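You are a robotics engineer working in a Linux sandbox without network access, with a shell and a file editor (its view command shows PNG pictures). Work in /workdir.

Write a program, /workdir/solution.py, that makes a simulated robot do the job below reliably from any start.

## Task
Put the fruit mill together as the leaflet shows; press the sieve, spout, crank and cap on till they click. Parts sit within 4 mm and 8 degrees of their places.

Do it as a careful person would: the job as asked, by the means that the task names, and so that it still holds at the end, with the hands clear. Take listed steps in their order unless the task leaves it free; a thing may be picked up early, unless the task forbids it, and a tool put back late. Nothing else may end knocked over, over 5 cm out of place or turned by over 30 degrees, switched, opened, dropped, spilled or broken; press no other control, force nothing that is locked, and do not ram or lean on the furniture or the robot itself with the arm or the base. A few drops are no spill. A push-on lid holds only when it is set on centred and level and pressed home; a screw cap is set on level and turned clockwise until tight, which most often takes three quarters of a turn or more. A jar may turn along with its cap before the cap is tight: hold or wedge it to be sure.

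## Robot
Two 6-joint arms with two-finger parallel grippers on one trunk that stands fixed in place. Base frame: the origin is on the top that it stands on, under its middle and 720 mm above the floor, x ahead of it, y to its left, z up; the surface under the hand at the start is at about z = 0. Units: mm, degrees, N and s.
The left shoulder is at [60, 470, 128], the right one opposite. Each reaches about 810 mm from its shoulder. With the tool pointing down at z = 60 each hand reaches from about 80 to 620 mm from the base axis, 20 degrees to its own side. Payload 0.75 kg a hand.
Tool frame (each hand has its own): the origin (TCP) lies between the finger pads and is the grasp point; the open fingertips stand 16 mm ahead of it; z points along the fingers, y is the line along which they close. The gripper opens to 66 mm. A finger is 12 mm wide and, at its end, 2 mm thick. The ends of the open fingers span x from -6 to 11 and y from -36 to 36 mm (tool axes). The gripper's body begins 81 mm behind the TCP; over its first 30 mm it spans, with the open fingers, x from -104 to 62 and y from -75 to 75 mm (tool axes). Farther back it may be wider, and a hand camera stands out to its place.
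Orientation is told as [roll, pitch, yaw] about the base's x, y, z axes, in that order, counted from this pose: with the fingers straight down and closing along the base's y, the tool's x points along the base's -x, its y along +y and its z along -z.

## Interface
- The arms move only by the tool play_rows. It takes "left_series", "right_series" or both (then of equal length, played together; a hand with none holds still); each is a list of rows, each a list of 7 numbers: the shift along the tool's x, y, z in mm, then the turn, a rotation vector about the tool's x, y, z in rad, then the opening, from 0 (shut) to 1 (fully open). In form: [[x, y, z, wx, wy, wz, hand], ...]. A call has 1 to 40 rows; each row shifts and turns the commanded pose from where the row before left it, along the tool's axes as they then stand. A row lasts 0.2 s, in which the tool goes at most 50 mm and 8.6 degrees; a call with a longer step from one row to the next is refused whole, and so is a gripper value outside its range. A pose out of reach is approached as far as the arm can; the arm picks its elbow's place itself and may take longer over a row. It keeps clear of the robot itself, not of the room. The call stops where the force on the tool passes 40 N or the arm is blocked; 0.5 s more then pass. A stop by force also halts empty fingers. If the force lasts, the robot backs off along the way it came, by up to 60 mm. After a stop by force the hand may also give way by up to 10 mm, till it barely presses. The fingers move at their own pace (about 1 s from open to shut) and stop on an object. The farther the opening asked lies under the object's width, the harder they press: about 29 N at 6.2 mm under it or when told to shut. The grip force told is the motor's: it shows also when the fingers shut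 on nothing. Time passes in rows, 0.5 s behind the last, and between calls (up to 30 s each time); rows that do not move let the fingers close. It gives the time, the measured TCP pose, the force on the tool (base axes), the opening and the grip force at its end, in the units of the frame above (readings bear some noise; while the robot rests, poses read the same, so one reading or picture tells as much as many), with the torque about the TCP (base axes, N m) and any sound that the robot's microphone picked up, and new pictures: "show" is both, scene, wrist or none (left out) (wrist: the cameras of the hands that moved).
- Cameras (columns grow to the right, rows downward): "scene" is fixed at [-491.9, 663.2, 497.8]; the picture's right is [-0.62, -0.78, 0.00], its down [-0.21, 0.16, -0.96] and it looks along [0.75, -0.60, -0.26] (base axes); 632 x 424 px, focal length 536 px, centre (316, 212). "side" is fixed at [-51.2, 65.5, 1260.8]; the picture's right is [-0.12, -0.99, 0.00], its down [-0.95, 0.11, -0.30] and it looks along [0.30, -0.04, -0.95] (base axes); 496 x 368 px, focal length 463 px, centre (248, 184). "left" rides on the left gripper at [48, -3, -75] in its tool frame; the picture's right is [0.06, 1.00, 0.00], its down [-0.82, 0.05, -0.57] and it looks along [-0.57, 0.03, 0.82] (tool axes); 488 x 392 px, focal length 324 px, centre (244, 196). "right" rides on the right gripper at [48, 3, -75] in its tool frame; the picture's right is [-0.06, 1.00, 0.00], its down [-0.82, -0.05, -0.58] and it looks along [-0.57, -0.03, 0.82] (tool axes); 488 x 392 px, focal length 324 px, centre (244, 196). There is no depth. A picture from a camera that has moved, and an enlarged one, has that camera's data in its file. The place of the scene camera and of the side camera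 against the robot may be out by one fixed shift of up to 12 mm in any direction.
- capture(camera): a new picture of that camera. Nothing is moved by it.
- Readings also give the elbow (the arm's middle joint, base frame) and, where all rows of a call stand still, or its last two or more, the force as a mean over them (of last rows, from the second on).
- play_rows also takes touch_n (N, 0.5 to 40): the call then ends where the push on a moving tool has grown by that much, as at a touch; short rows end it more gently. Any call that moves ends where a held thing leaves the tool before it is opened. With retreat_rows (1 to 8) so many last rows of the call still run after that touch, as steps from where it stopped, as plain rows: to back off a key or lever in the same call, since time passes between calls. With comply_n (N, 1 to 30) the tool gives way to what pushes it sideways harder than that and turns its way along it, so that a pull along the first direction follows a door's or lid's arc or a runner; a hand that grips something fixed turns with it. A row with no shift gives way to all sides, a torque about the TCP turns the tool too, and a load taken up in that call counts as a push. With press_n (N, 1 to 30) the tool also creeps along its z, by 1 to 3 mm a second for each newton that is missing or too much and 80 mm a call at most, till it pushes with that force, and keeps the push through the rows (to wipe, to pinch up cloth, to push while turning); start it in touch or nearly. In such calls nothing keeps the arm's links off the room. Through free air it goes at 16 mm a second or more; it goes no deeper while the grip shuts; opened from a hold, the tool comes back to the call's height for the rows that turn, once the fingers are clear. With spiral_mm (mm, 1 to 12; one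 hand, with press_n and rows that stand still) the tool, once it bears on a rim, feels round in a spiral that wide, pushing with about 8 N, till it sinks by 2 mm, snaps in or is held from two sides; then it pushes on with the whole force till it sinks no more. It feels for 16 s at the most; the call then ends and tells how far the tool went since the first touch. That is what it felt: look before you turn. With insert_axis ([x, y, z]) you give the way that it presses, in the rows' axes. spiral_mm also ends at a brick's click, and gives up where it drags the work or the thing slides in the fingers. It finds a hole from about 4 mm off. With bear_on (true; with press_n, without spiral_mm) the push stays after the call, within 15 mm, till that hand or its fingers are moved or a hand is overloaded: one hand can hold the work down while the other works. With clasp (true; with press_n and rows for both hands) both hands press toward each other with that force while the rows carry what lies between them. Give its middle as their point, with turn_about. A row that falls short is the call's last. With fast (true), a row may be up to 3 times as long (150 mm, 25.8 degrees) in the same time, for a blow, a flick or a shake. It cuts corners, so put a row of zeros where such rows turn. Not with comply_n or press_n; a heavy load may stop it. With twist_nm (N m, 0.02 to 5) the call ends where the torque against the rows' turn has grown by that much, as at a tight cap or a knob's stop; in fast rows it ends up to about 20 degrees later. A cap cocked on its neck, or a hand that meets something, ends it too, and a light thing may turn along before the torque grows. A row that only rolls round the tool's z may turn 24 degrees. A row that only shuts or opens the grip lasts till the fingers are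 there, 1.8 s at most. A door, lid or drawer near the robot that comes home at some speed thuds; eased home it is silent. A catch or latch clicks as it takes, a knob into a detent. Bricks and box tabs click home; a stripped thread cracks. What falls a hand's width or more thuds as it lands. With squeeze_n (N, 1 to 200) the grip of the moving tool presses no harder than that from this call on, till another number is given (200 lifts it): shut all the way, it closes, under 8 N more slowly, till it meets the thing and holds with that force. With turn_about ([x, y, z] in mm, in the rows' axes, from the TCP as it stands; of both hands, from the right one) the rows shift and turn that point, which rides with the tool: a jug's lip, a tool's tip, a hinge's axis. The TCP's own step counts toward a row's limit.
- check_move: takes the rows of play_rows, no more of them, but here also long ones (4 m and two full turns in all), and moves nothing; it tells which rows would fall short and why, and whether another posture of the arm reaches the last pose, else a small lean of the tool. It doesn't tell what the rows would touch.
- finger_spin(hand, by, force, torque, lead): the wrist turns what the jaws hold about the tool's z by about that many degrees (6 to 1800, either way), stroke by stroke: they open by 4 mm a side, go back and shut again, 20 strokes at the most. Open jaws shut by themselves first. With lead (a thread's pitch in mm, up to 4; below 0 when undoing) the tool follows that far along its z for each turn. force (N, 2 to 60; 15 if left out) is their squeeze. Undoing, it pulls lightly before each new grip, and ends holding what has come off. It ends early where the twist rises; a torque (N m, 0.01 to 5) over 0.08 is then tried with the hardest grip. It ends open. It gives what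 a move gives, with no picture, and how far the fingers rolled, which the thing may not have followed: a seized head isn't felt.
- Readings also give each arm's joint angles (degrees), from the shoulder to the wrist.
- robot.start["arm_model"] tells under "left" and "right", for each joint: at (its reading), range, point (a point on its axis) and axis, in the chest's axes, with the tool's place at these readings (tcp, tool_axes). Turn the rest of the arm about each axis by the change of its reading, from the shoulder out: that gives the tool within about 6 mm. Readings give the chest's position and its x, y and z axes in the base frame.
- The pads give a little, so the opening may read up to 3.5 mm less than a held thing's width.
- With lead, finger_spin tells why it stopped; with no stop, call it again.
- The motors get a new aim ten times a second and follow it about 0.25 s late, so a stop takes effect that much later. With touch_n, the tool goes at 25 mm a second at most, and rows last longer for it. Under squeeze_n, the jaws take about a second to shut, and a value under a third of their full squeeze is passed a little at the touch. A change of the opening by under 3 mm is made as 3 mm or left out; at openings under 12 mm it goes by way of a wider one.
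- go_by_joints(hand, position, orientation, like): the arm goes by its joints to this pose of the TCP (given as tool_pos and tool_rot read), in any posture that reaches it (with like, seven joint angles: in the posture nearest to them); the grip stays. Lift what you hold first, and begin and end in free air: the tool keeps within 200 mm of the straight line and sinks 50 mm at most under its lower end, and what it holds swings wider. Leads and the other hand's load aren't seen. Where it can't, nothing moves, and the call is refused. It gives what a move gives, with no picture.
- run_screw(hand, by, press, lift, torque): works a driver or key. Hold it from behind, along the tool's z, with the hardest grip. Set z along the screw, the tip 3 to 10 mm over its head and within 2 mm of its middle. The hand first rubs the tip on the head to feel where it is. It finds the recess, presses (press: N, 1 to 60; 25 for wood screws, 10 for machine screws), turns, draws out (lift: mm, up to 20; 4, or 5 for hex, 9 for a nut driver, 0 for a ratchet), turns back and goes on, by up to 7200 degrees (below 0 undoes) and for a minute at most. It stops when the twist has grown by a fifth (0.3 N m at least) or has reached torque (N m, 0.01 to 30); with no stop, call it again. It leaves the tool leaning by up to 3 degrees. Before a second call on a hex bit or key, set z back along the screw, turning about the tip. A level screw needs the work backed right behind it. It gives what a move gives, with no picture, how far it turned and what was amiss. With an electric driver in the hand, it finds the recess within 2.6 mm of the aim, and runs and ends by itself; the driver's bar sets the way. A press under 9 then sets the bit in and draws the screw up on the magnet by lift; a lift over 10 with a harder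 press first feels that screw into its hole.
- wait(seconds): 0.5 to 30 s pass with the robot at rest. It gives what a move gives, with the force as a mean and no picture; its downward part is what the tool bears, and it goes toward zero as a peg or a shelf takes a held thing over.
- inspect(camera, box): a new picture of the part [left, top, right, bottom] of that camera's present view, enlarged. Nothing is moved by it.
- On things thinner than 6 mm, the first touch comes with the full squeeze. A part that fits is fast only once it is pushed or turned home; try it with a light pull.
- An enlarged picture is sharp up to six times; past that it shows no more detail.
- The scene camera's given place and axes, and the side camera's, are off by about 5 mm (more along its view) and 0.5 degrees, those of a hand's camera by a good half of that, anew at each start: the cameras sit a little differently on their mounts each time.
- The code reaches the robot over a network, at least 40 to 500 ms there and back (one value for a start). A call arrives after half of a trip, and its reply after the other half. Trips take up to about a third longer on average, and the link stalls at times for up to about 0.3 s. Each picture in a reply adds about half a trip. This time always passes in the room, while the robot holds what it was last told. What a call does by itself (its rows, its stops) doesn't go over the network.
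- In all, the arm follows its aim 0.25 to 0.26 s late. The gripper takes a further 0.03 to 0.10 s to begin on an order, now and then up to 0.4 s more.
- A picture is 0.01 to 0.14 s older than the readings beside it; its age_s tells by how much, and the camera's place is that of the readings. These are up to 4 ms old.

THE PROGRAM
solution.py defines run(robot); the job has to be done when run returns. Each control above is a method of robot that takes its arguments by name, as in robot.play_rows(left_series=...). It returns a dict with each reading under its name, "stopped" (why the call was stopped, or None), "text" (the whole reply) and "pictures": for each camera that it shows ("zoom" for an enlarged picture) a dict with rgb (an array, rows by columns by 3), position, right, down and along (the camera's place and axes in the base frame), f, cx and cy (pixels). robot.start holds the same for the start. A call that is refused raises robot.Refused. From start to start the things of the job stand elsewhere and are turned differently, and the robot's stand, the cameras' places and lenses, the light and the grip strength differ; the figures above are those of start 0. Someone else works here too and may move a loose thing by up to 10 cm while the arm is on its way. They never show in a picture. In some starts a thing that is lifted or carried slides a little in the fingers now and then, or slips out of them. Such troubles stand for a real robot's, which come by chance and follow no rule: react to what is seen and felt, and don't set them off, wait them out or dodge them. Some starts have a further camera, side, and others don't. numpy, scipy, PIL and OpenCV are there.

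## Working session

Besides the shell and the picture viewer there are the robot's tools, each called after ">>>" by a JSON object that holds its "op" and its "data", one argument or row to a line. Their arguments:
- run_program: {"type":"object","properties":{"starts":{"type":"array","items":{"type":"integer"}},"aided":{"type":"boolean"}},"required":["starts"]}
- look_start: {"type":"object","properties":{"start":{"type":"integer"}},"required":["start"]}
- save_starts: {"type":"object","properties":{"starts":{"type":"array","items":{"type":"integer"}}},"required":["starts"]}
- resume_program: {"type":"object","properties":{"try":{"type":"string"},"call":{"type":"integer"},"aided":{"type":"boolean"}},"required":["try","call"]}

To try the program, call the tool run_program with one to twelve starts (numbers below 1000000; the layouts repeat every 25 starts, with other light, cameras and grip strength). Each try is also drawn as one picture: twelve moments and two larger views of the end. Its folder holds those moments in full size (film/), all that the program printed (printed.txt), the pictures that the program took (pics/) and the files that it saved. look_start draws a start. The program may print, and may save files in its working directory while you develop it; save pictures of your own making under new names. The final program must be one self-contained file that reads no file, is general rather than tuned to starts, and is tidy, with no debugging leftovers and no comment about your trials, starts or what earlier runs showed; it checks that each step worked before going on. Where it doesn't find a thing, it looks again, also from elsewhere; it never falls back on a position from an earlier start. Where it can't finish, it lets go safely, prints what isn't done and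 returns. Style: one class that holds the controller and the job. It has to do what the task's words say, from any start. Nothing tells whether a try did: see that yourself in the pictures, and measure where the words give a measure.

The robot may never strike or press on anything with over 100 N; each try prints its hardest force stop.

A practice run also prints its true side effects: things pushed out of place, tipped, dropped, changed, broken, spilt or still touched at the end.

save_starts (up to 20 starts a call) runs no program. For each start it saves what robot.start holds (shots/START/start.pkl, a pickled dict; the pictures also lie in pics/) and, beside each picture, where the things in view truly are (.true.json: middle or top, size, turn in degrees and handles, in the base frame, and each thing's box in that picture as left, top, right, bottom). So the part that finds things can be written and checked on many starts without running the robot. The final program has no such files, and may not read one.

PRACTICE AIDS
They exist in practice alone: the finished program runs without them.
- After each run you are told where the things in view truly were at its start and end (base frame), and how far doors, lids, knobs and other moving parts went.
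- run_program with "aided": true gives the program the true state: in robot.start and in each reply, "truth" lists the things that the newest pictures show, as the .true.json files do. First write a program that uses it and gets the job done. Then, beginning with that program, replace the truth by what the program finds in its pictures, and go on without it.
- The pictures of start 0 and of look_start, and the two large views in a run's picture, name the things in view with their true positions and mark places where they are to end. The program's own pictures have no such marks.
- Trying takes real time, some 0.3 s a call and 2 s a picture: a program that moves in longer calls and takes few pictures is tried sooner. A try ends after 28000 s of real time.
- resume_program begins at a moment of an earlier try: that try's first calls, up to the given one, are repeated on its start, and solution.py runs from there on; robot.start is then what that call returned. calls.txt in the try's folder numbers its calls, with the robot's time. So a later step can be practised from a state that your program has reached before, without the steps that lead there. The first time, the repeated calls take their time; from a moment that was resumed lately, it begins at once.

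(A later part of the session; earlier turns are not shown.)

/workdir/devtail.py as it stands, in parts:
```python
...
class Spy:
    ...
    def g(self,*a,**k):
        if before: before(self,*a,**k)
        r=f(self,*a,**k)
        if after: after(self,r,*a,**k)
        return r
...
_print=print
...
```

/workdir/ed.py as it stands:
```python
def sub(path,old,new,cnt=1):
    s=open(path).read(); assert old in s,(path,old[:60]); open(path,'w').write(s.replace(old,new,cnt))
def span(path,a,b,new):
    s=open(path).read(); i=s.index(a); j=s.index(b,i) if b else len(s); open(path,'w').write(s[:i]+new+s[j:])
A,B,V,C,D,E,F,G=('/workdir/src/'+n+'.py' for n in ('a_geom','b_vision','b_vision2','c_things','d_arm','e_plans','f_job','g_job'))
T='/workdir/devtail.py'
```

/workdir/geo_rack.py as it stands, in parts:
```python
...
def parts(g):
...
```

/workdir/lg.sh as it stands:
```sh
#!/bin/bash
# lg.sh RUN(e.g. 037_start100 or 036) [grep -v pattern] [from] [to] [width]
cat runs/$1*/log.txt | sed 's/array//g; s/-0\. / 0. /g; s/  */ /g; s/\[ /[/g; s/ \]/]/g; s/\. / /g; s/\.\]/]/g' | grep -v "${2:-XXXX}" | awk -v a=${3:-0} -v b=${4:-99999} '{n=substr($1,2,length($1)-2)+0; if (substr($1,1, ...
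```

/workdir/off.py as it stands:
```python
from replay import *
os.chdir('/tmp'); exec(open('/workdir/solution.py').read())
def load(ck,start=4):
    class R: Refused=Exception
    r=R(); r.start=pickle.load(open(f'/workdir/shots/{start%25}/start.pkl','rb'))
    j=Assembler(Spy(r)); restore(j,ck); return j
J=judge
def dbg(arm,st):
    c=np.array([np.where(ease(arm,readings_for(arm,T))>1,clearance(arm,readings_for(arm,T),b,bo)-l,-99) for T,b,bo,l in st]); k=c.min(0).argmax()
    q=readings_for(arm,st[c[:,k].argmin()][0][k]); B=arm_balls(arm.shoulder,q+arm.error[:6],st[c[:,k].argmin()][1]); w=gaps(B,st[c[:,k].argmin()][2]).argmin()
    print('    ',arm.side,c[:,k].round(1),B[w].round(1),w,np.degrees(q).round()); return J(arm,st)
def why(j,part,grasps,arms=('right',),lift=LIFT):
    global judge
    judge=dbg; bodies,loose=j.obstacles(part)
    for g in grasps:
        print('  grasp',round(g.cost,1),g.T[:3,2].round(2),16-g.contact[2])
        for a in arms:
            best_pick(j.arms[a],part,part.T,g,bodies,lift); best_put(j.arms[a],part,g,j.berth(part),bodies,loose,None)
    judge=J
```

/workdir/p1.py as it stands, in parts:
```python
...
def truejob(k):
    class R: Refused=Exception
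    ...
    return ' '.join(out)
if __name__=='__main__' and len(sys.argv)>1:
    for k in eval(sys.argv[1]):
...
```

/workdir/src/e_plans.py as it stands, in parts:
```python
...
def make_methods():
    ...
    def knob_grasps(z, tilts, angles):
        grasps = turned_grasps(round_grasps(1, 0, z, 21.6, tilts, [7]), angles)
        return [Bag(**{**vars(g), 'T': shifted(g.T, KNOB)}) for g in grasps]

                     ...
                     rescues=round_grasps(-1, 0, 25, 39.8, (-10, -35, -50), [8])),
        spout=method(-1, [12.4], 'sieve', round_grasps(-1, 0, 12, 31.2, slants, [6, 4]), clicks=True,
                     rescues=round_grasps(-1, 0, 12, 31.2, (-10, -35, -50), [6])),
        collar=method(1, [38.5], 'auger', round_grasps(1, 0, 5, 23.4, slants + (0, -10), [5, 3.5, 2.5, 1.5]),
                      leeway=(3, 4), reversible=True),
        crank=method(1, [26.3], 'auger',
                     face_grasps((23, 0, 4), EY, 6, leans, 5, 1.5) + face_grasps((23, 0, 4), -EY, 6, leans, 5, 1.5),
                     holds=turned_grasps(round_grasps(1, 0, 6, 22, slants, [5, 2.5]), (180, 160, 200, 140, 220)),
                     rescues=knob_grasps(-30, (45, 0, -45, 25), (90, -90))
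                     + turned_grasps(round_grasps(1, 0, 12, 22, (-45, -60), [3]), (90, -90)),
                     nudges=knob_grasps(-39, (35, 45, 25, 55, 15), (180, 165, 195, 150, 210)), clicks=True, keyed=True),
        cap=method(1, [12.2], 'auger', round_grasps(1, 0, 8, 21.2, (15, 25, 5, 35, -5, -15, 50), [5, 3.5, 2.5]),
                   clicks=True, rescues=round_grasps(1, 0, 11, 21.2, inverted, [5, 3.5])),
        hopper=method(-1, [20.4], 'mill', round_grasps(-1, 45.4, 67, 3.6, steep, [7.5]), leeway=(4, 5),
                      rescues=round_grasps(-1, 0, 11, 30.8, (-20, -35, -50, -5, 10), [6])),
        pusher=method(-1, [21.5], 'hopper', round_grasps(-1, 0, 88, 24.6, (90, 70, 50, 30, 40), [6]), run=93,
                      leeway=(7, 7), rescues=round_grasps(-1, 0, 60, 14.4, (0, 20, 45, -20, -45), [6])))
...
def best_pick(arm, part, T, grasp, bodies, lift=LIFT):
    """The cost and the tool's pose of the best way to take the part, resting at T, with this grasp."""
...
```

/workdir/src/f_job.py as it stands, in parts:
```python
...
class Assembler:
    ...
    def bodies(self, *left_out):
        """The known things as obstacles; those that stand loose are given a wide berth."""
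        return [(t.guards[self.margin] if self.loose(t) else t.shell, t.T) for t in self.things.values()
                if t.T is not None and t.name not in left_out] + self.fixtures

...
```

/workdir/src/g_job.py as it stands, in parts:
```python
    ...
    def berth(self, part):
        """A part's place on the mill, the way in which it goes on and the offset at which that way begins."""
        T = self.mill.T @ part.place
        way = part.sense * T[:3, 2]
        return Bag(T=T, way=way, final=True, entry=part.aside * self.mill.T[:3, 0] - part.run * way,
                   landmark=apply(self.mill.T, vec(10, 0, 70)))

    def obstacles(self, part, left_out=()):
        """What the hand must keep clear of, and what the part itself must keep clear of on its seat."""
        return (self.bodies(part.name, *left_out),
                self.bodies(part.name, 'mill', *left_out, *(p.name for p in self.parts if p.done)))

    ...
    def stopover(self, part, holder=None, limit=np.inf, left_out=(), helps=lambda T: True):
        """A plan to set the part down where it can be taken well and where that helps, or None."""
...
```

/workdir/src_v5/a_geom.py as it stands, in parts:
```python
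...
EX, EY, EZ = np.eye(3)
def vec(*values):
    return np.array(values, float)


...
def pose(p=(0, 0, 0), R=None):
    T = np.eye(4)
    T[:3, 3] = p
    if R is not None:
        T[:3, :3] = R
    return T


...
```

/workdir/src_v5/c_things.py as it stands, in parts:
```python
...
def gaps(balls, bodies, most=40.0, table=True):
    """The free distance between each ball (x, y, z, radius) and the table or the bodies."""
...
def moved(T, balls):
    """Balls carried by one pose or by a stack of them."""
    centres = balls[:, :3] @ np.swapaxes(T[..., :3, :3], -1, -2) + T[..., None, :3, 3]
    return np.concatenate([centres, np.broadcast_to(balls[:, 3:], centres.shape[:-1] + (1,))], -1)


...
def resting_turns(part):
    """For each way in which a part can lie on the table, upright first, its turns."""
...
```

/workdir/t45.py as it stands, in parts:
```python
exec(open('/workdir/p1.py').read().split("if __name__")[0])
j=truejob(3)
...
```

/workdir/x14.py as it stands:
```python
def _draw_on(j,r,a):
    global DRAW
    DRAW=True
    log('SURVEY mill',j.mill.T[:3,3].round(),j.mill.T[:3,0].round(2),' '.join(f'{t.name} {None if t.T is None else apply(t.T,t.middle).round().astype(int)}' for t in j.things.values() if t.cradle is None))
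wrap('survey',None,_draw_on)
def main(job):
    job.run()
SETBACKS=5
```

```bash
cd /workdir && cat > p3.py <<'E'
exec(open('/workdir/p1.py').read().split("if __name__")[0])
j=truejob(4); rng=np.random.default_rng(1); name='crank'
part=j.things[name]; idx=[p.name for p in j.parts].index(name); turns=resting_turns(part)[4]
for p in j.parts[:idx]: p.T,p.done=j.berth(p).T,True
for trial in range(8):
    while True:
        spot=vec(rng.uniform(150,500),rng.uniform(-450,-20),0); R=turns[rng.integers(len(turns))]
        T=pose(spot-EZ*(part.corners@R[2]).min()-vec(1,1,0)*(R@part.middle),R); j.margin=1
        if gaps(moved(T,part.balls),j.bodies(name),table=False).min()>8: break
    part.T=T; bodies,loose=j.obstacles(part)
    _print(spot.round(),R[:,0].round(1),[float(round(min(best_pick(a,part,T,g,bodies)[0] for a in j.arms.values())+g.cost,1)) for g in part.rescues], j.stopover(part) is not None)
E
python3 p3.py
```

```text
[ 311. -423.    0.] [ 1.  -0.  -0.1] [11.0, inf, 3.0, inf, inf, inf, inf, inf, inf, inf, inf, inf, 14.5, inf, inf, inf, inf, inf, inf, inf, inf, inf, inf, inf] True
[ 246. -447.    0.] [-0.5  0.9 -0.1] [inf, inf, inf, inf, inf, inf, inf, inf, inf, inf, inf, inf, inf, inf, inf, inf, inf, inf, inf, inf, inf, inf, inf, inf] False
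[ 159. -160.    0.] [ 0.9 -0.5 -0.1] [inf, 18.4, inf, inf, inf, inf, inf, inf, inf, inf, inf, inf, inf, 20.5, inf, inf, inf, inf, inf, inf, inf, inf, inf, inf] True
[ 240. -419.    0.] [-0.7  0.7 -0.1] [inf, inf, inf, inf, inf, inf, inf, inf, inf, inf, inf, inf, inf, inf, inf, inf, inf, inf, inf, inf, inf, inf, inf, inf] False
[ 177. -240.    0.] [ 1.   0.3 -0.1] [inf, 19.8, inf, 12.0, inf, inf, inf, inf, inf, inf, inf, inf, inf, inf, inf, inf, inf, inf, inf, inf, inf, inf, inf, inf] True
[ 446. -396.    0.] [ 0.3 -1.  -0.1] [13.9, inf, 5.8, inf, inf, inf, inf, inf, inf, inf, inf, inf, 15.4, inf, inf, inf, inf, inf, inf, inf, inf, inf, inf, inf] True
[ 326. -443.    0.] [-0.5 -0.9 -0.1] [inf, inf, inf, 9.0, inf, inf, inf, inf, inf, inf, inf, inf, inf, inf, inf, inf, inf, inf, inf, inf, inf, inf, inf, inf] True
[ 447. -190.    0.] [-0.  -1.  -0.1] [inf, inf, inf, inf, inf, inf, inf, inf, inf, inf, inf, inf, inf, inf, inf, inf, inf, inf, inf, inf, inf, inf, inf, inf] False
```

```bash
cd /workdir && cp src/e_plans.py /tmp/e_plans.bak && python3 - <<'E'
from ed import *
sub(E,"rescues=knob_grasps(-30, (45, 0, -45, 25), (90, -90))","rescues=knob_grasps(-30, (45, 0, -45, 25, 55), (90, -90, 60, -60, 120, -120))")
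E
python3 build.py x14.py && python3 p3.py | sed 's/inf, //g'
```

```text
[ 311. -423.    0.] [ 1.  -0.  -0.1] [11.0, 12.1, 11.7, 3.0, 4.1, 3.7, 14.5, 15.2, 11.8, 12.9, 12.5, 3.8, 4.9, 4.5, inf] True
[ 246. -447.    0.] [-0.5  0.9 -0.1] [15.0, 3.8, 14.8, 4.5, inf] False
[ 159. -160.    0.] [ 0.9 -0.5 -0.1] [18.4, 19.8, 11.9, 20.5, 27.1, 19.6, 19.7, 9.8, 11.8, inf] True
[ 240. -419.    0.] [-0.7  0.7 -0.1] [inf] False
[ 177. -240.    0.] [ 1.   0.3 -0.1] [19.8, 18.9, 12.0, 8.1, 19.6, 19.0, 19.3, 11.3, 8.9, inf] True
[ 446. -396.    0.] [ 0.3 -1.  -0.1] [13.9, 12.1, 17.9, 5.8, 4.1, 9.6, 15.4, 14.5, 12.9, 16.4, 18.5, 6.6, 4.9, 9.4, 8.9, inf] True
[ 326. -443.    0.] [-0.5 -0.9 -0.1] [17.1, 11.7, 9.0, 8.1, 9.7, 22.8, 13.7, 16.9, 12.5, 9.8, 8.9, 10.5, inf] True
[ 447. -190.    0.] [-0.  -1.  -0.1] [inf] False
```

```bash
cd /workdir && cp /tmp/e_plans.bak src/e_plans.py && python3 build.py x14.py && awk 'length>120' src/*.py; cp -r src src_v6
```

```text
(no output)
```

>>> {"op": "run_program", "data": {
  "starts": [224,242,244,245,246,247]
}}

```text
start 224: the program ran to its end; ended at 1166 s after 528 calls; force stops 0; side effects: none; picture: runs/060_start224/film.png
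truly, at the start (base frame, mm): pulp bowl middle [404.0, -281.0, 24.0], turned 39.0 degrees; peel cup middle [75.0, -322.0, 26.0], turned 120.0 degrees; auger middle [171.0, 27.0, 40.0], turned -84.0 degrees; mill seal middle [322.0, 134.0, 40.0], turned -1.0 degrees; brass collar middle [319.0, 77.0, 40.0], turned -113.0 degrees; hopper middle [316.0, -436.0, 45.0], turned -136.0 degrees; pusher middle [187.0, -171.0, 49.0], turned -169.0 degrees; cone sieve middle [239.0, 92.0, 40.0], turned 100.0 degrees; peel spout middle [259.0, -7.0, 40.0], turned 100.0 degrees; crank middle [385.0, 15.0, 41.0], turned 12.0 degrees; crank cap middle [395.0, 103.0, 40.0], turned 105.0 degrees; drying rack middle [296.0, 52.0, 17.0], turned -78.0 degrees; spindle middle [285.0, 257.0, 65.0], turned -90.0 degrees; wing nut middle [365.0, 254.0, 19.0], turned -90.0 degrees; wing nut middle [200.0, 254.0, 19.0], turned -90.0 degrees; leaflet middle [584.0, -160.0, 133.0], turned -90.0 degrees
truly, at the end (base frame, mm): pulp bowl middle [307.0, -215.0, 32.0], turned 128.0 degrees; peel cup middle [306.0, -293.0, 34.0], turned -160.0 degrees; auger middle [305.0, -156.0, 104.0], turned 180.0 degrees; mill seal middle [305.0, -167.0, 104.0], turned -180.0 degrees; brass collar middle [305.0, -94.0, 104.0], turned -180.0 degrees; hopper middle [305.0, -135.0, 168.0], turned 48.0 degrees; pusher middle [304.0, -134.0, 186.0], turned 20.0 degrees; cone sieve middle [305.0, -214.0, 105.0], turned 179.0 degrees; peel spout middle [305.0, -264.0, 105.0], turned 178.0 degrees; crank middle [304.0, -56.0, 72.0], turned -5.0 degrees; crank cap middle [305.0, -63.0, 104.0], turned -179.0 degrees; hopper holder middle [306.0, -467.0, 11.0], turned -101.0 degrees; spindle middle [285.0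, 257.0, 65.0], turned -90.0 degrees; drain disc middle [280.0, 372.0, 13.0], turned -90.0 degrees; press handle middle [365.0, 362.0, 17.0], turned -90.0 degrees; washer middle [195.0, 382.0, 19.0], turned -90.0 degrees
The mill is put together.
calls 528 real 708

start 242: the program ran to its end; ended at 970 s after 442 calls; force stops 0; side effects: none; picture: runs/060_start242/film.png
truly, at the start (base frame, mm): pulp bowl middle [130.0, -162.0, 24.0], turned -88.0 degrees; peel cup middle [429.0, -174.0, 26.0], turned -80.0 degrees; auger middle [131.0, 75.0, 40.0], turned -94.0 degrees; mill seal middle [299.0, 155.0, 40.0], turned -11.0 degrees; brass collar middle [286.0, 100.0, 40.0], turned -122.0 degrees; hopper middle [139.0, -325.0, 37.0], turned 135.0 degrees; pusher middle [430.0, -365.0, 49.0], turned -12.0 degrees; cone sieve middle [210.0, 128.0, 40.0], turned 90.0 degrees; peel spout middle [213.0, 27.0, 40.0], turned 90.0 degrees; crank middle [341.0, 27.0, 41.0], turned 2.0 degrees; crank cap middle [365.0, 112.0, 40.0], turned 96.0 degrees; leaflet middle [583.0, 552.0, 133.0], turned -90.0 degrees; press handle middle [365.0, 362.0, 17.0], turned -90.0 degrees; cross beam middle [440.0, 322.0, 31.0], turned -90.0 degrees; spindle middle [285.0, 257.0, 65.0], turned -90.0 degrees; drain disc middle [280.0, 372.0, 13.0], turned -90.0 degrees
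truly, at the end (base frame, mm): pulp bowl middle [307.0, -215.0, 32.0], turned 89.0 degrees; peel cup middle [306.0, -292.0, 34.0], turned 180.0 degrees; auger middle [305.0, -156.0, 104.0], turned -180.0 degrees; mill seal middle [305.0, -167.0, 104.0], turned 90.0 degrees; brass collar middle [305.0, -94.0, 104.0], turned -180.0 degrees; hopper middle [306.0, -136.0, 168.0], turned 49.0 degrees; pusher middle [305.0, -136.0, 186.0], turned -111.0 degrees; cone sieve middle [305.0, -214.0, 105.0], turned 0.0 degrees; peel spout middle [305.0, -264.0, 105.0], turned 2.0 degrees; crank middle [304.0, -56.0, 72.0], turned -3.0 degrees; crank cap middle [305.0, -63.0, 104.0], turned -179.0 degrees; spindle middle [285.0, 257.0, 65.0], turned -90.0 degrees; drain disc middle [280.0, 372.0, 13.0], turned -90.0 degrees; hopper holder middle [375.0, -455.0, 11.0], turned -90.0 degrees; press handle middle [365.0, 362.0, 17.0], turned -90.0 degrees; washer middle [195.0, 382.0, 19.0], turned -90.0 degrees
The mill is put together.
calls 442 real 595

start 244: the program ran to its end; ended at 1162 s after 538 calls; force stops 0; side effects: none; picture: runs/060_start244/film.png
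truly, at the start (base frame, mm): pulp bowl middle [228.0, -455.0, 24.0], turned 174.0 degrees; peel cup middle [212.0, -168.0, 26.0], turned 162.0 degrees; auger middle [202.0, 12.0, 40.0], turned -98.0 degrees; mill seal middle [375.0, 79.0, 40.0], turned -15.0 degrees; brass collar middle [358.0, 24.0, 40.0], turned -127.0 degrees; hopper middle [451.0, -407.0, 31.0], turned -131.0 degrees; pusher middle [341.0, -265.0, 57.0], turned -13.0 degrees; cone sieve middle [284.0, 59.0, 40.0], turned 86.0 degrees; peel spout middle [280.0, -42.0, 40.0], turned 86.0 degrees; crank middle [407.0, -52.0, 41.0], turned -3.0 degrees; crank cap middle [438.0, 31.0, 40.0], turned 91.0 degrees; leaflet middle [634.0, 502.0, 133.0], turned -90.0 degrees; press handle middle [415.0, 312.0, 17.0], turned -90.0 degrees; drain disc middle [330.0, 322.0, 13.0], turned -90.0 degrees; washer middle [245.0, 332.0, 19.0], turned -90.0 degrees; cross beam middle [490.0, 272.0, 31.0], turned -90.0 degrees
truly, at the end (base frame, mm): pulp bowl middle [356.0, -263.0, 34.0], turned -165.0 degrees; peel cup middle [356.0, -342.0, 34.0], turned -75.0 degrees; auger middle [355.0, -206.0, 104.0], turned 180.0 degrees; mill seal middle [355.0, -217.0, 104.0], turned -180.0 degrees; brass collar middle [355.0, -144.0, 104.0], turned 180.0 degrees; hopper middle [356.0, -186.0, 168.0], turned -132.0 degrees; pusher middle [356.0, -185.0, 186.0], turned 148.0 degrees; cone sieve middle [355.0, -264.0, 105.0], turned 179.0 degrees; peel spout middle [355.0, -314.0, 105.0], turned 3.0 degrees; crank middle [354.0, -106.0, 72.0], turned -3.0 degrees; crank cap middle [355.0, -113.0, 104.0], turned -1.0 degrees; washer middle [245.0, 332.0, 19.0], turned -90.0 degrees; drain disc middle [330.0, 322.0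, 13.0], turned -90.0 degrees; hopper holder middle [428.0, -514.0, 11.0], turned -87.0 degrees; spindle middle [335.0, 207.0, 65.0], turned -90.0 degrees; press basket middle [295.0, 687.0, 38.0], turned -90.0 degrees
The mill is put together.
calls 538 real 725

start 245: the program ran to its end; ended at 947 s after 439 calls; force stops 0; side effects: none; picture: runs/060_start245/film.png
truly, at the start (base frame, mm): pulp bowl middle [159.0, -222.0, 24.0], turned -130.0 degrees; peel cup middle [397.0, -213.0, 26.0], turned 11.0 degrees; auger middle [175.0, 96.0, 40.0], turned -105.0 degrees; mill seal middle [355.0, 141.0, 40.0], turned -22.0 degrees; brass collar middle [331.0, 89.0, 40.0], turned -134.0 degrees; hopper middle [493.0, -452.0, 37.0], turned 124.0 degrees; pusher middle [137.0, -322.0, 49.0], turned -18.0 degrees; cone sieve middle [262.0, 132.0, 40.0], turned 79.0 degrees; peel spout middle [245.0, 33.0, 40.0], turned 79.0 degrees; crank middle [370.0, 7.0, 41.0], turned -10.0 degrees; crank cap middle [411.0, 86.0, 40.0], turned 84.0 degrees; drying rack middle [300.0, 74.0, 17.0], turned -100.0 degrees; spindle middle [285.0, 257.0, 65.0], turned -90.0 degrees; leaflet middle [584.0, -160.0, 133.0], turned -90.0 degrees; wing nut middle [365.0, 254.0, 19.0], turned -90.0 degrees; hopper holder middle [375.0, -455.0, 11.0], turned -90.0 degrees
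truly, at the end (base frame, mm): pulp bowl middle [305.0, -216.0, 32.0], turned -65.0 degrees; peel cup middle [304.0, -292.0, 34.0], turned 131.0 degrees; auger middle [305.0, -156.0, 104.0], turned 180.0 degrees; mill seal middle [305.0, -167.0, 104.0], turned 0.0 degrees; brass collar middle [305.0, -94.0, 104.0], turned -180.0 degrees; hopper middle [304.0, -137.0, 168.0], turned -22.0 degrees; pusher middle [304.0, -138.0, 186.0], turned 132.0 degrees; cone sieve middle [305.0, -214.0, 105.0], turned 3.0 degrees; peel spout middle [305.0, -264.0, 105.0], turned 171.0 degrees; crank middle [308.0, -56.0, 72.0], turned -178.0 degrees; crank cap middle [305.0, -63.0, 104.0], turned -9.0 degrees; spindle middle [285.0, 257.0, 65.0], turned -90.0 degrees; hopper holder middle [375.0, -455.0, 11.0], turned -90.0 degrees; drain disc middle [280.0, 372.0, 13.0], turned -90.0 degrees; press handle middle [365.0, 362.0, 17.0], turned -90.0 degrees; washer middle [195.0, 382.0, 19.0], turned -90.0 degrees
The mill is put together.
calls 439 real 588

start 246: the program ran to its end; ended at 1007 s after 440 calls; force stops 0; side effects: none; picture: runs/060_start246/film.png
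truly, at the start (base frame, mm): pulp bowl middle [222.0, -405.0, 24.0], turned -24.0 degrees; peel cup middle [219.0, -216.0, 26.0], turned -94.0 degrees; auger middle [199.0, 31.0, 40.0], turned -92.0 degrees; mill seal middle [364.0, 116.0, 40.0], turned -9.0 degrees; brass collar middle [352.0, 60.0, 40.0], turned -120.0 degrees; hopper middle [576.0, -560.0, 31.0], turned 168.0 degrees; pusher middle [453.0, -381.0, 49.0], turned -145.0 degrees; cone sieve middle [275.0, 86.0, 40.0], turned 92.0 degrees; peel spout middle [282.0, -15.0, 40.0], turned 92.0 degrees; crank middle [409.0, -11.0, 41.0], turned 4.0 degrees; crank cap middle [431.0, 75.0, 40.0], turned 97.0 degrees; leaflet middle [634.0, 502.0, 133.0], turned -90.0 degrees; press handle middle [415.0, 312.0, 17.0], turned -90.0 degrees; drain disc middle [330.0, 322.0, 13.0], turned -90.0 degrees; washer middle [245.0, 332.0, 19.0], turned -90.0 degrees; cross beam middle [490.0, 272.0, 31.0], turned -90.0 degrees
truly, at the end (base frame, mm): pulp bowl middle [355.0, -267.0, 32.0], turned 38.0 degrees; peel cup middle [355.0, -343.0, 34.0], turned -64.0 degrees; auger middle [355.0, -205.0, 104.0], turned -180.0 degrees; mill seal middle [355.0, -217.0, 104.0], turned 36.0 degrees; brass collar middle [355.0, -143.0, 104.0], turned -180.0 degrees; hopper middle [356.0, -186.0, 168.0], turned -79.0 degrees; pusher middle [357.0, -186.0, 186.0], turned -4.0 degrees; cone sieve middle [355.0, -264.0, 105.0], turned 4.0 degrees; peel spout middle [355.0, -314.0, 105.0], turned 1.0 degrees; crank middle [354.0, -105.0, 72.0], turned -4.0 degrees; crank cap middle [355.0, -113.0, 104.0], turned -180.0 degrees; washer middle [245.0, 332.0, 19.0], turned -90.0 degrees; drain disc middle [330.0, 322.0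, 13.0], turned -90.0 degrees; hopper holder middle [465.0, -480.0, 11.0], turned -89.0 degrees; spindle middle [335.0, 207.0, 65.0], turned -90.0 degrees; press handle middle [415.0, 312.0, 17.0], turned -90.0 degrees
[44] the bowl is not where it was seen
[358] the hopper is not where it was seen
The mill is put together.
calls 440 real 624

start 247: the program ran to its end; ended at 1029 s after 481 calls; force stops 0; side effects: none; picture: runs/060_start247/film.png
truly, at the start (base frame, mm): pulp bowl middle [222.0, -335.0, 24.0], turned 18.0 degrees; peel cup middle [218.0, -223.0, 26.0], turned 132.0 degrees; auger middle [199.0, -57.0, 40.0], turned -91.0 degrees; mill seal middle [362.0, 30.0, 40.0], turned -8.0 degrees; brass collar middle [352.0, -26.0, 40.0], turned -120.0 degrees; hopper middle [412.0, -517.0, 45.0], turned 48.0 degrees; pusher middle [470.0, -374.0, 49.0], turned 23.0 degrees; cone sieve middle [275.0, -1.0, 40.0], turned 93.0 degrees; peel spout middle [283.0, -102.0, 40.0], turned 93.0 degrees; crank middle [410.0, -95.0, 41.0], turned 5.0 degrees; crank cap middle [431.0, -9.0, 40.0], turned 98.0 degrees; leaflet middle [634.0, 452.0, 133.0], turned -90.0 degrees; hopper holder middle [337.0, -537.0, 11.0], turned -80.0 degrees; press basket middle [295.0, 637.0, 38.0], turned -90.0 degrees; juice pan middle [441.0, 652.0, 12.0], turned -90.0 degrees; press handle middle [415.0, 262.0, 17.0], turned -90.0 degrees
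truly, at the end (base frame, mm): pulp bowl middle [354.0, -317.0, 32.0], turned 26.0 degrees; peel cup middle [356.0, -394.0, 34.0], turned -158.0 degrees; auger middle [355.0, -256.0, 104.0], turned -180.0 degrees; mill seal middle [355.0, -267.0, 104.0], turned 0.0 degrees; brass collar middle [355.0, -194.0, 104.0], turned -180.0 degrees; hopper middle [356.0, -236.0, 168.0], turned -14.0 degrees; pusher middle [357.0, -236.0, 186.0], turned -107.0 degrees; cone sieve middle [355.0, -314.0, 105.0], turned 1.0 degrees; peel spout middle [355.0, -364.0, 105.0], turned 176.0 degrees; crank middle [356.0, -156.0, 72.0], turned -175.0 degrees; crank cap middle [355.0, -163.0, 104.0], turned -178.0 degrees; hopper holder middle [337.0, -537.0, 11.0], turned -80.0 degrees; press basket middle [295.0, 637.0, 38.0], turned -90.0 degrees; washer middle [245.0, 282.0, 19.0], turned -90.0 degrees; drain disc middle [330.0, 272.0, 13.0], turned -90.0 degrees; press handle middle [415.0, 262.0, 17.0], turned -90.0 degrees
The mill is put together.
calls 481 real 622
```

```bash
cd /workdir && ./lg.sh 060_start244 "tint\|approach" | awk '/bowl:/{p=1} p' | head -120 | cut -c1-170; ./lg.sh 060_start244 "tint\|approach" | grep -n "bowl" | tail -12
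```

```text
[61] bowl: right cost 1.4 g0.0 w3.2 d9.0 pick z[0 0 -1] x[-0.3 -0.9 0] put z[0 0 -1] x[0 -1 -0]
[62] grip 21.2 -> 21.5 0.0
[64] match bowl 0.61 165 [-1.2 -0.2 -1.1] [-0.4 -0.1 0]
[66] match bowl 0.55 130 [-0.2 -0.3 0.5] [0 0 0]
[68] grip 0 -> 1.9 33.0
[69] match bowl 0.3 82 [1.1 1.2 -2.1] [0.5 0 -0.4]
[71] match bowl 0.34 79 [0.1 -0.1 1.6] [-0.4 -2.3 -0.1]
[71] PUT bowl final
[73] match bowl 0.42 75 [0.2 -0.2 0.2] [-1 -1.1 0.1]
[73] match mill 0.47 53 [-0.7 -0.8 -0.4] [0 0 -0.4]
[73] to go 19.7
[76] match bowl 0.43 76 [0 0 0.1] [0.1 -0.1 0]
[76] match mill 0.41 94 [-0.2 0.5 -1.9] [-0.1 0.1 -0.4]
[76] to go 13.7
[81] match bowl 0.39 83 [0.3 -0.3 0.4] [0.4 2.1 0]
[81] match mill 0.51 54 [-0.1 0.7 -2] [-0.1 0.1 -0.4]
[81] to go 7.5
[85] match bowl 0.41 84 [0.2 -0.2 0] [0.3 2.3 0.1]
[85] match mill 0.53 44 [-0.3 0.1 -1.8] [-0.1 0 -0.3]
[85] to go 7.0
[88] match bowl 0.41 83 [0 0.1 -0.3] [0.6 -1.3 0]
[88] match mill 0.49 34 [-0.4 -0.9 -1.4] [0 0 -0.3]
[88] to go 5.5
[88] engaged 4 at [0 0 5.5] rot [1.7 0.8 0.4] aim [-1.8 -5.1 -12.9] F [1 2 14] gap 1.9
[88] seated at [1.8 5.4 3.6] rot [4.9 -0.5 0.4] aim [-1.8 -5.1 -12.9] F [1 2 14] gap 1.9
[89] grip 10.2 -> 10.0 0.1
[91] grip 66.0 -> 65.9 0.0
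[92] match mill 0.48 396 [-0.5 -3.9 0.6] [0.2 -0.2 -0.4]
[92] match bowl 0.48 195 [-2.3 -0.3 -0.5] [1.8 0.5 0.1]
[94] match mill 0.44 700 [-1.1 -1.7 0.2] [0.1 -0.3 -0.3]
[96] match mill 0.46 700 [-0.7 -2.5 0.1] [0.2 -0.2 -0.3]
[96] match bowl 0.57 549 [-0.2 0.6 -0.6] [1.9 0.5 -0.1]
[96] SITS bowl True [2.3 3 4.5] False
[96] checkpoint bowl
[96] cup: right cost 1.7 g0.0 w49.8 d8.0 pick z[0 0 -1] x[-0.8 0.6 0] put z[0 0 -1] x[0 -1 0]
[97] grip 66.0 -> 65.9 0.3
[99] match cup 0.63 203 [-3.6 0.9 -1.8] [0.2 0.2 0]
[102] match cup 0.52 215 [0.3 -0.2 0.4] [0.1 0.1 0]
[104] grip 0 -> 48.5 32.8
[105] match cup 0.41 236 [-0.2 0.1 0] [0.5 0.5 0]
[107] match cup 0.4 236 [0 -0.1 0.3] [0 -0.1 0]
[107] PUT cup final
[110] match cup 0.5 234 [0 -0.1 0] [0.1 0.1 0]
[110] match mill 0.32 379 [-0.8 -0.4 -1.4] [0.3 -0.2 -0.1]
[110] to go 29.2
[112] match cup 0.5 236 [0 0 0] [-0.1 -0.1 0]
[112] match mill 0.2 290 [-1.6 -0.3 1.1] [-0.1 0.1 -0.4]
[112] to go 12.2
[115] match cup 0.49 225 [0 0.2 0.4] [1.8 -0.2 0]
[115] match mill 0.17 274 [-1.7 -0.3 0.9] [0.2 0 -0.4]
[115] to go 5.2
[115] engaged 4 at [0 0 5.2] rot [0.6 1.6 -0.1] aim [-0.8 -4.4 -8.1] F [1 0 13] gap 48.5
[115] seated at [2.1 1.4 4.6] rot [0.3 -0.1 -0.1] aim [-0.8 -4.4 -8.1] F [1 0 13] gap 48.5
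[116] grip 56.8 -> 56.2 0.0
[118] grip 66.0 -> 65.9 0.0
[119] match mill 0.45 640 [-1.3 -3.1 0.3] [0.4 -0.2 -0.4]
[119] match cup 0.58 201 [-1 -1.7 -0.6] [1.1 -0.1 0]
[121] match mill 0.45 504 [-1.6 -1.8 1] [0.5 -0.3 -0.3]
[123] match mill 0.45 700 [-0.8 -1.8 0.9] [0.3 -0.2 -0.3]
[123] match cup 0.59 450 [0.1 1.9 -1.7] [2.6 0.2 -0.4]
[123] SITS cup False [3.4 1.5 5.3] False
[123] cup: right cost 2.1 g0.0 w49.8 d8.0 pick z[0 0.1 -1] x[-0.2 -1 -0.1] put z[0 0 -1] x[-0.2 -1 0]
[124] grip 66.0 -> 65.9 0.0
[126] match cup 0.67 204 [-1.5 -3.6 1.3] [0.2 -0.5 0]
[128] match cup 0.6 216 [-0.5 -0.5 0.3] [-0.2 -0.1 0]
[131] grip 0 -> 48.8 33.4
[132] match cup 0.47 234 [0 -0.6 0.2] [-0.5 0.7 0.1]
[133] match cup 0.46 234 [0 0 -0] [0 0.1 0]
[133] match mill 0.16 204 [-0.4 0.5 -1.4] [0.3 0 -0.1]
[133] to go 6.3
[138] match cup 0.5 214 [-0.1 -0.3 1.8] [2.3 -1.1 0]
[138] match mill 0.18 249 [-1.8 -0.2 1] [0.2 0 -0.4]
[138] to go 5.1
[138] engaged 4 at [0 0 5.1] rot [1.4 2.5 0.3] aim [0.9 -5 -11.7] F [1 -5 16] gap 48.1
[138] seated at [0 1 5.7] rot [0.3 0.1 0.3] aim [0.9 -5 -11.7] F [1 -5 16] gap 48.1
[139] grip 56.8 -> 57.4 0.1
[141] grip 66.0 -> 65.9 0.0
[142] match mill 0.47 616 [-1.7 -3.3 0.3] [0.3 -0.2 -0.4]
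[142] match cup 0.57 206 [-1.7 -2.1 -0.4] [0.9 -0.5 0]
[144] match mill 0.45 493 [-1.3 -1.6 1.1] [0.4 -0.3 -0.3]
[146] match mill 0.45 700 [-0.6 -2 0.8] [0.3 -0.2 -0.4]
[146] match cup 0.63 416 [0.9 1.5 -1.5] [2.4 -1.3 0]
[146] SITS cup False [3.8 3.1 6.6] False
[146] cup: right cost 2.5 g0.0 w49.8 d8.0 pick z[0.1 0.1 -1] x[-0.5 -0.9 -0.1] put z[0 0 -1] x[-0.5 -0.9 0]
[147] grip 66.0 -> 65.9 0.1
[149] match cup 0.65 204 [-2.3 -3.2 1.2] [0.1 -0.1 0]
[151] match cup 0.64 212 [-0.1 -0.7 0.3] [-0.1 0 0]
[155] grip 0 -> 48.5 33.0
[156] match cup 0.5 239 [0.2 0.2 0.7] [-0.4 0.4 0]
[157] match cup 0.5 239 [0 0 0] [0 0 0]
[157] match mill 0.14 169 [-0.7 0.5 -0.6] [0.1 0.1 -0.1]
[157] to go 5.6
[161] match cup 0.54 222 [0 0 0.3] [2.3 -0.6 0]
[161] match mill 0.22 176 [-2.3 -0.2 1] [0.1 0 -0.2]
[161] to go 4.8
[161] engaged 4 at [0 0 4.8] rot [0.8 2.4 0.3] aim [0.4 -3.2 -10.3] F [3 -5 15] gap 48.5
[161] seated at [1.1 -0.1 5.5] rot [0.2 0.1 0.3] aim [0.4 -3.2 -10.3] F [3 -5 15] gap 48.5
[162] grip 56.8 -> 56.2 0.2
[164] grip 66.0 -> 65.9 0.0
[165] match mill 0.48 463 [-1.7 -3 0.5] [0.3 -0.2 -0.5]
[165] match cup 0.61 206 [0 1.2 -3.1] [-1.3 0.5 0]
[167] match mill 0.47 499 [-1.7 -1.5 0.9] [0.5 -0.3 -0.2]
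[169] match mill 0.46 700 [-0.8 -2 0.9] [0.3 -0.2 -0.4]
[169] match cup 0.59 489 [-0.3 -0.5 -0.4] [-1.8 1.2 2.1]
[169] SITS cup True [1.7 1.2 1.2] False
[169] checkpoint cup
[169] auger: right cost 3.8 g1.2 w29 d8.0 pick z[0 0.3 -0.9] x[0 -0.9 -0.3] put z[0 0.3 -0.9] x[0 -0.9 -0.3]
[170] grip 47.0 -> 47.0 0.0
[172] match loaded 0.44 700 [-3.5 -2 -0.6] [-0.1 -0.1 0.2]
[172] match auger 0.34 368 [0 0.1 -0.2] [-0.1 -0.7 0]
[176] match loaded 0.39 546 [0.3 0.1 -0.3] [0 -0.1 0]
[176] match auger 0.34 337 [0 0.3 -0.2] [0 -0.6 0]
[180] grip 0 -> 30.0 33.0
[181] match auger 0.29 283 [0.2 0.4 0.1] [0.1 0 0.2]
[183] match auger 0.29 283 [0.1 0 0] [0 0 -0]
[183] PUT auger final
[185] match auger 0.31 280 [0 -0.3 0.4] [-0.4 0 0]
[185] match mill 0.35 469 [0.2 -3.2 1.9] [0.2 0 -0.4]
[185] to go 138.7
[188] match auger 0.32 280 [0 0 0] [-0.1 -0.1 0]
22:[71] PUT bowl final
23:[73] match bowl 0.42 75 [0.2 -0.2 0.2] [-1 -1.1 0.1]
26:[76] match bowl 0.43 76 [0 0 0.1] [0.1 -0.1 0]
29:[81] match bowl 0.39 83 [0.3 -0.3 0.4] [0.4 2.1 0]
32:[85] match bowl 0.41 84 [0.2 -0.2 0] [0.3 2.3 0.1]
35:[88] match bowl 0.41 83 [0 0.1 -0.3] [0.6 -1.3 0]
43:[92] match bowl 0.48 195 [-2.3 -0.3 -0.5] [1.8 0.5 0.1]
46:[96] match bowl 0.57 549 [-0.2 0.6 -0.6] [1.9 0.5 -0.1]
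47:[96] SITS bowl True [2.3 3 4.5] False
48:[96] checkpoint bowl
446:[531] match bowl 0.48 433 [0.7 2.9 2.2] [4.7 -1.1 0]
460:[535] SITS bowl True [1.9 3.2 4.9] False
```

```bash
cd /workdir && ./lg.sh 060_start245 "tint\|approach" | tail -50 | cut -c1-170; cat x14.py
```

```text
[412] match pusher 0.37 211 [-0.1 -0.2 -0.1] [-0.1 0 0]
[412] match mill 0.0 0 [0 0 -0] [0 0 0]
[412] match hopper 0.48 265 [0.1 -0.7 -0.9] [0.1 0 0]
[412] to go 88.2
[415] match pusher 0.36 212 [0 0.1 0.1] [-0.1 0 0]
[415] match mill 0.0 0 [0 0 -0] [0 0 0]
[415] match hopper 0.37 206 [0 -0.9 -0.7] [0.4 0 0]
[415] to go 30.8
[418] match pusher 0.35 213 [0 0 0.1] [0.3 0 0]
[418] match mill 0.0 0 [0 0 -0] [0 0 0]
[418] match hopper 0.38 213 [0.1 -0.5 -0.6] [0.4 0 0]
[418] to go 17.2
[418] engaged 21.5 at [0 0 17.2] rot [0.1 0.5 0.1] aim [2.4 -0.9 4.4] F [-9 6 4] gap 24.3
[419] seated at [-0.5 -0.3 2.4] rot [0.1 0.3 0.4] aim [1.6 0.3 -8.3] F [-8 6 16] gap 24.3
[420] grip 31.6 -> 31.3 0.2
[422] grip 66.0 -> 66.0 0.1
[423] match mill 0.29 95 [0.1 0 -0.6] [0 0 -0]
[423] match pusher 0.42 190 [0.3 -1.1 0] [-0.3 0.2 0]
[423] SITS pusher True [3 1.5 0.3] False
[423] checkpoint pusher
[425] match mill 0.41 483 [-0.2 0 -0.1] [0.1 0 -0.1]
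[427] match mill 0.5 297 [-0.3 -0.7 1.3] [0.1 0.1 -0.1]
[429] match mill 0.37 399 [0.5 -0.3 0.2] [0.3 -0.1 -0.1]
[432] match mill 0.35 91 [0.5 -0.4 -1.1] [0.1 0.1 -0.2]
[432] match rack 0.0 0 [0 0 -0] [0 0 0]
[432] match bowl 0.43 424 [0.2 0.5 -0.7] [1.8 -2.1 0]
[432] match cup 0.49 405 [-1.5 1.5 2.3] [0.8 -0.1 0]
[432] match auger 0.0 0 [0 0 0] [0 0 0]
[432] match seal 0.53 196 [0 -0.2 0] [0.6 0 0.1]
[432] match sieve 0.42 800 [0 -0.6 0.4] [-0.5 0 0]
[432] match spout 0.47 345 [-0.1 -0.3 0.8] [1.1 0 -0.5]
[432] match collar 0.0 0 [0 0 -0] [0 0 0]
[432] match crank 0.33 118 [2.6 0.1 1.5] [0 -3.9 -0.6]
[432] match cap 0.4 42 [0.3 0.8 0.5] [-0.4 0 -0.2]
[432] match hopper 0.43 1337 [-0.3 -0.8 -0.8] [-0.7 -0.1 -0.1]
[432] match pusher 0.32 878 [-0.8 -1.4 0.3] [-0.1 -0.2 -0.1]
[433] grip 66.0 -> 66.0 0.2
[436] match mill 0.44 575 [-3.6 -0.4 -1.6] [-0.1 0.7 -0.5]
[436] match crank 0.39 190 [-0.9 1.1 -2.4] [0.1 -2.9 -0.5]
[436] SITS bowl True [-0.7 0.5 2.8] False
[436] SITS cup True [2.3 2.1 0.9] False
[436] SITS auger True [0 0 0] False
[436] SITS seal True [0.2 0 0.7] False
[436] SITS sieve True [0.6 0.4 0.5] True
[436] SITS spout True [0.3 0.9 1.2] True
[436] SITS collar True [0 0 0] False
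[436] SITS crank True [1.6 1.2 2.9] True
[436] SITS cap True [0 0 0] True
[436] SITS hopper True [-0.8 0.9 0.7] False
[436] SITS pusher True [0.3 1.7 0.2] False
def _draw_on(j,r,a):
    global DRAW
    DRAW=True
    log('SURVEY mill',j.mill.T[:3,3].round(),j.mill.T[:3,0].round(2),' '.join(f'{t.name} {None if t.T is None else apply(t.T,t.middle).round().astype(int)}' for t in j.things.values() if t.cradle is None))
wrap('survey',None,_draw_on)
def main(job):
    job.run()
SETBACKS=5
```

```bash
cd /workdir && ls runs/060_start244 | grep -v "^o_\|^ck_"; for r in runs/05[0-7]_* runs/060_*; do [ -f $r/log.txt ] && echo "$(basename $r) B: $(grep -h 'SITS bowl' $r/log.txt | sed 's/.*bowl //; s/ False$//; s/  */ /g' | tr '\n' ' ') C: $(grep -h 'SITS cup' $r/log.txt | sed 's/.*cup //; s/ False$//; s/  */ /g' | tr '\n' ' ')"; done | sed 's/True/T/g; s/False/F/g' | cut -c1-200
```

```text
calls.txt
film
film.png
log.txt
pics
printed.txt
rec.pkl
solution.py
start.pkl
050_start151 B:  C: 
051_start153 B: T [0.2 1.8 1.2]  C: T [2.3 2. 0.8] 
052_start148 B: T [-0.7 0.9 2.4]  C: T [1.6 1.5 1.5] 
053_start155 B: T [0.3 1.9 0.2] T [-0.5 1.8 0.5]  C: T [1.9 1.4 1.2] T [1.8 1.7 0.6] 
053_start158 B: T [0.3 1.7 0.1] T [-0.1 1.6 1.1]  C: T [1.8 1.8 1.1] T [2.1 2.2 0.6] 
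053_start159 B: T [0.2 0.8 0.1] T [-1.4 0.9 1.6]  C: T [1.9 1.2 1.2] T [1.3 1.4 1. ] 
053_start162 B: T [0.2 2. 0.3] T [-1.1 1.5 2.2]  C: T [1.8 1.7 1.1] T [2.1 2.2 1. ] 
053_start168 B: T [0.2 1.2 0.1] T [-0.4 1.5 1. ]  C: T [1.8 1.1 1.1] T [1.8 2.1 1.4] 
053_start178 B: T [0.2 1.8 0.1] T [0.2 1.9 0.8]  C: T [1.8 1.4 1.2] T [2.1 2.2 0.8] 
055_start202 B: T [0.2 1.8 0. ]  C: T [1.8 1.6 1.1] 
055_start203 B: T [-0. 2.1 0.6] T [0.8 2. 0.8]  C: T [1.8 0.9 0.9] T [2.4 1.3 0.9] 
055_start204 B: T [0.2 1.1 0.1] T [-0.6 1. 1.9]  C: T [1.7 0.7 1.2] T [2.3 1. 0.7] 
055_start206 B: T [0.1 2. 0.4] T [-0.9 2.1 3.3]  C: T [1.8 1. 1. ] T [2.2 0.9 0.4] 
055_start208 B: T [0.2 0.8 0.2] T [0.7 1. 0.5]  C: T [1.7 1.7 1.1] T [1.9 2. 0.4] 
055_start209 B: T [0.1 1.8 0.2] T [-0.6 1. 2.3]  C: T [1.8 1. 1.1] T [1.5 1.2 0.3] 
056_start202 B: T [-0.7 1.2 2. ]  C: T [2.2 1.5 0.9] 
057_start210 B: T [0.3 0.8 0.2] T [0.5 0.9 1.5]  C: T [1.8 0.3 1.2] T [1.4 1.1 1.1] 
057_start211 B: T [0.1 1.7 0.3] T [-1.1 1.6 2.6]  C: T [1.7 1.1 1.3] T [1.3 1. 1. ] 
057_start213 B: F [2.7 4.3 4.9] T [0.2 1.3 0.1] T [-1.2 1.5 3.2]  C: T [1.9 1.6 0.9] T [2.6 1.7 0.4] 
057_start214 B: T [0.2 0.5 0.3] T [-0.9 0.9 2.2]  C: T [1.7 1.5 1.1] T [1.8 1.6 0.6] 
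057_start215 B: F [2.4 3.5 4.5] T [0.2 1.9 0.1] T [-1.3 1.2 3.1]  C: T [1.7 0.4 1.2] T [2.2 0.5 0.8] 
057_start216 B: T [0.3 0.5 0.2] T [-0.9 0.7 1.6]  C: T [1.6 0.3 1.3] T [2. 0.9 0.3] 
060_start224 B: T [0.2 1.8 0.1] T [-0.5 2.2 1.9]  C: T [1.8 0.5 1.1] T [2. 0.2 0.6] 
060_start242 B: T [0.1 1.9 0.5] T [-0.5 2.4 1.9]  C: T [1.8 0.6 1.1] T [1.9 0.9 0.7] 
060_start244 B: T [2.3 3. 4.5] T [1.9 3.2 4.9]  C: F [3.4 1.5 5.3] F [3.8 3.1 6.6] T [1.7 1.2 1.2] T [1.8 1.8 0.6] 
060_start245 B: T [0.2 0.5 0.2] T [-0.7 0.5 2.8]  C: T [1.7 1.9 1. ] T [2.3 2.1 0.9] 
060_start246 B: T [-0. 1.4 0.5] T [-0.2 0.9 1.7]  C: T [1.8 0.6 0.8] T [2.8 0.7 0.3] 
060_start247 B: T [0.1 1.7 0.3] T [0.3 1.6 1.1]  C: T [1.6 1.1 1.1] T [1.9 1. 0.6] 
```

```bash
cd /workdir && for r in runs/053_* runs/055_* runs/057_* runs/060_*; do [ -f $r/log.txt ] && echo "$(basename $r) $(grep -h 'SITS crank\|TRIM\|NUDGE' $r/log.txt | sed 's/.*crank //; s/  */ /g' | tr '\n' ' ')"; done | sed 's/True/T/g; s/False/F/g' | cut -c1-200; ./lg.sh 060_start245 "tint\|approach" | grep -n "crank" | cut -c1-150 | head -40
```

```text
053_start155 T [0.7 1.2 2. ] T T [0.4 0.4 2.4] T 
053_start158 T [0.9 0.6 3.3] T T [-0.2 1.1 3.4] T 
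053_start159 T [0.6 0.7 5.7] T T [0.7 0.5 0.9] T 
053_start162 T [0.7 0.3 5.2] T T [0.5 0.4 0.5] T 
053_start168 T [0.6 1.2 3.6] T T [0.1 0.7 3.3] T 
053_start178 T [0.7 0.4 1.4] T T [1.8 0.5 1.3] T 
055_start202 T [0.8 0.1 5.5] T 
055_start203 T [0.5 0.8 1.7] T T [1.4 0.8 2.3] T 
055_start204 T [0.6 0.6 1.4] T T [-0.2 1.1 2. ] T 
055_start206 T [0.7 0.7 3.2] T T [0.1 0.9 3.1] T 
055_start208 T [0.9 1.2 4.1] T T [0.4 0.4 2.8] T 
055_start209 T [0.6 0.6 3. ] T T [1.1 0.4 2.1] T 
057_start210 T [0.7 0.3 4.6] T T [0.7 0.3 1.9] T 
057_start211 T [0.9 0.4 3.2] T T [0.1 0.5 2.9] T 
057_start213 F [0.6 2.8 8.3] T T [-0.8 1.2 2.2] T T [-1.3 1.6 2.3] T 
057_start214 T [1. 0.9 2.2] T T [0.6 0.1 1. ] T 
057_start215 T [1. 0.4 1.4] T T [0.1 0.9 1.5] T 
057_start216 T [0.6 0.9 0.7] T T [-2.5 2.3 1.8] T 
060_start224 F [0.7 3.1 7.7] T T [-0.2 0.9 1.2] T T [0.6 1. 2.5] T 
060_start242 T [0.9 1.5 2.9] T T [0.3 0.3 2. ] T 
060_start244 T [0.6 2. 1.8] T T [0.8 0.7 2.4] T 
060_start245 T [0.7 0.3 1.8] T T [1.6 1.2 2.9] T 
060_start246 T [0.8 0.3 2.2] T T [0.8 0.7 2.1] T 
060_start247 T [0.8 1.7 2.9] T T [-0.3 1.6 0.6] T 
243:[277] crank: right cost 8.3 g0.0 w6 d5.0 pick z[0 0 -1] x[1 -0.1 0] put z[0.3 0 -1] x[1 0 0.3]
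246:[281] match crank 0.42 133 [0.1 0 0.4] [-0.2 -0.6 0]
248:[288] match crank 0.49 155 [-0.1 0 0.3] [0.4 -0.7 0.1]
250:[297] match crank 0.46 90 [1 0 -0.6] [-0.2 -1.1 -0.4]
251:[299] match crank 0.46 93 [-0.1 0.1 -0.2] [0.4 0 0.1]
252:[299] PUT crank final
253:[301] match crank 0.41 90 [0 0.1 0.1] [0 -0.1 -0.1]
257:[304] match crank 0.41 90 [0 0 0] [0 0 -0]
261:[307] match crank 0.4 92 [0.1 0 0] [-0.1 -0.1 1]
265:[310] match crank 0.4 92 [0.1 0 0] [-0.1 0 0.1]
269:[316] match crank 0.41 90 [0 0 0] [0.2 0 -0.9]
281:[333] match crank 0.55 108 [0.7 -0.6 -0.4] [-0.2 -1.8 0]
282:[333] SITS crank True [0.7 0.3 1.8] True
283:[333] checkpoint crank
385:[432] match crank 0.33 118 [2.6 0.1 1.5] [0 -3.9 -0.6]
391:[436] match crank 0.39 190 [-0.9 1.1 -2.4] [0.1 -2.9 -0.5]
399:[436] SITS crank True [1.6 1.2 2.9] True
```

```bash
cd /workdir && cat t40.py | head -20; ls runs/060_start245/*.pkl runs/060_start245/pics | tail -8; tail -5 runs/060_start245/calls.txt; cat runs/060_start245/printed.txt
```

```text
exec(open('/workdir/off.py').read())
def views_of(j,run,calls):
    R=Replay(run); out=[]
    for n,k,a,r in R.rec:
        if k=='capture' and n in calls:
            arm=j.arms[a['camera']]; v=make_view(pic(R.pic_of[n])); v.side,v.gap,v.tone=arm.side,r.get(arm.side+'_finger_gap',66.0),j.tones[arm.side]
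            v.q=joints_for(arm.shoulder,v.T@inverse(arm.mount)); place_view(arm,v); out.append(v)
    return out
if __name__=='__main__':
    j=load('/workdir/runs/046_start110/ck_trouble181.pkl',10); p=j.things['seal']
    for calls in ((186,188,190),(192,194,195,196,197)):
        vs=views_of(j,'046_start110',calls); t=time.time()
        f=j.find_askew(vs,p,around(floor_grid((-40,760),(-720,300),6),vec(397,119,0),170))
        _print(len(vs),f and (f.score,f.points,f.colour,apply(f.T,p.middle),f.T[:3,2]),time.time()-t)
476_right.json
476_right.png
478_right.json
478_right.png
482_right.json
482_right.png
486_left.json
486_left.png
435 937.7 s play_rows
436 937.8 s capture
437 943.5 s play_rows
438 945.1 s play_rows
439 946.7 s play_rows
The mill is put together.
calls 439 real 588
```

```bash
cd /workdir && ls runs/060_start245/*.pkl; cat replay.py | head -30; sed -n 80,200p devtail.py | grep -n "checkpoint" 
```

```text
runs/060_start245/ck_auger.pkl
runs/060_start245/ck_bowl.pkl
runs/060_start245/ck_cap.pkl
runs/060_start245/ck_collar.pkl
runs/060_start245/ck_crank.pkl
runs/060_start245/ck_cup.pkl
runs/060_start245/ck_hopper.pkl
runs/060_start245/ck_pusher.pkl
runs/060_start245/ck_seal.pkl
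runs/060_start245/ck_sieve.pkl
runs/060_start245/ck_spout.pkl
runs/060_start245/ck_survey.pkl
runs/060_start245/rec.pkl
runs/060_start245/start.pkl
import pickle,sys,os,json,glob,numpy as np
from PIL import Image
sys.path.insert(0,'/workdir')
def pic(png):
    p=json.load(open(png[:-4]+'.json')); p['rgb']=np.array(Image.open(png).convert('RGB')); return p
class Replay:
    class Refused(Exception): pass
    def __init__(s,run):
        s.run=glob.glob(f'/workdir/runs/{run}_*' if '_' not in run else f'/workdir/runs/{run}')[0]
        s.rec=pickle.load(open(s.run+'/rec.pkl','rb')); s.k=0
        n=sum(r[1]=='capture' for r in s.rec); s.pics=sorted(glob.glob(s.run+'/pics/*.png'),key=lambda f:int(f.split('/')[-1].split('_')[0]))[-n:]
        s.pic_of=dict(zip([r[0] for r in s.rec if r[1]=='capture'],s.pics))
        n=int(s.run.split('start')[-1])
        f=s.run+'/start.pkl'
        s.start=pickle.load(open(f if os.path.exists(f) else f'/workdir/shots/{n}/start.pkl','rb'))
    def __getattr__(s,name):
        def f(**kw):
            n,k,a,r=s.rec[s.k]; s.k+=1
            assert k==name,('diverged',n,k,name)
            r=dict(r)
            if k=='capture': r['pictures']={a['camera']:pic(s.pic_of[n])}
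            return r
        return f
16:wrap('advance',None,lambda j,r,part: part.done and checkpoint(j,part.name))
17:wrap('survey',None,lambda j,r,a: checkpoint(j,'survey'))
18:wrap('recover',lambda j: checkpoint(j,f'trouble{Spy.n}'))
```

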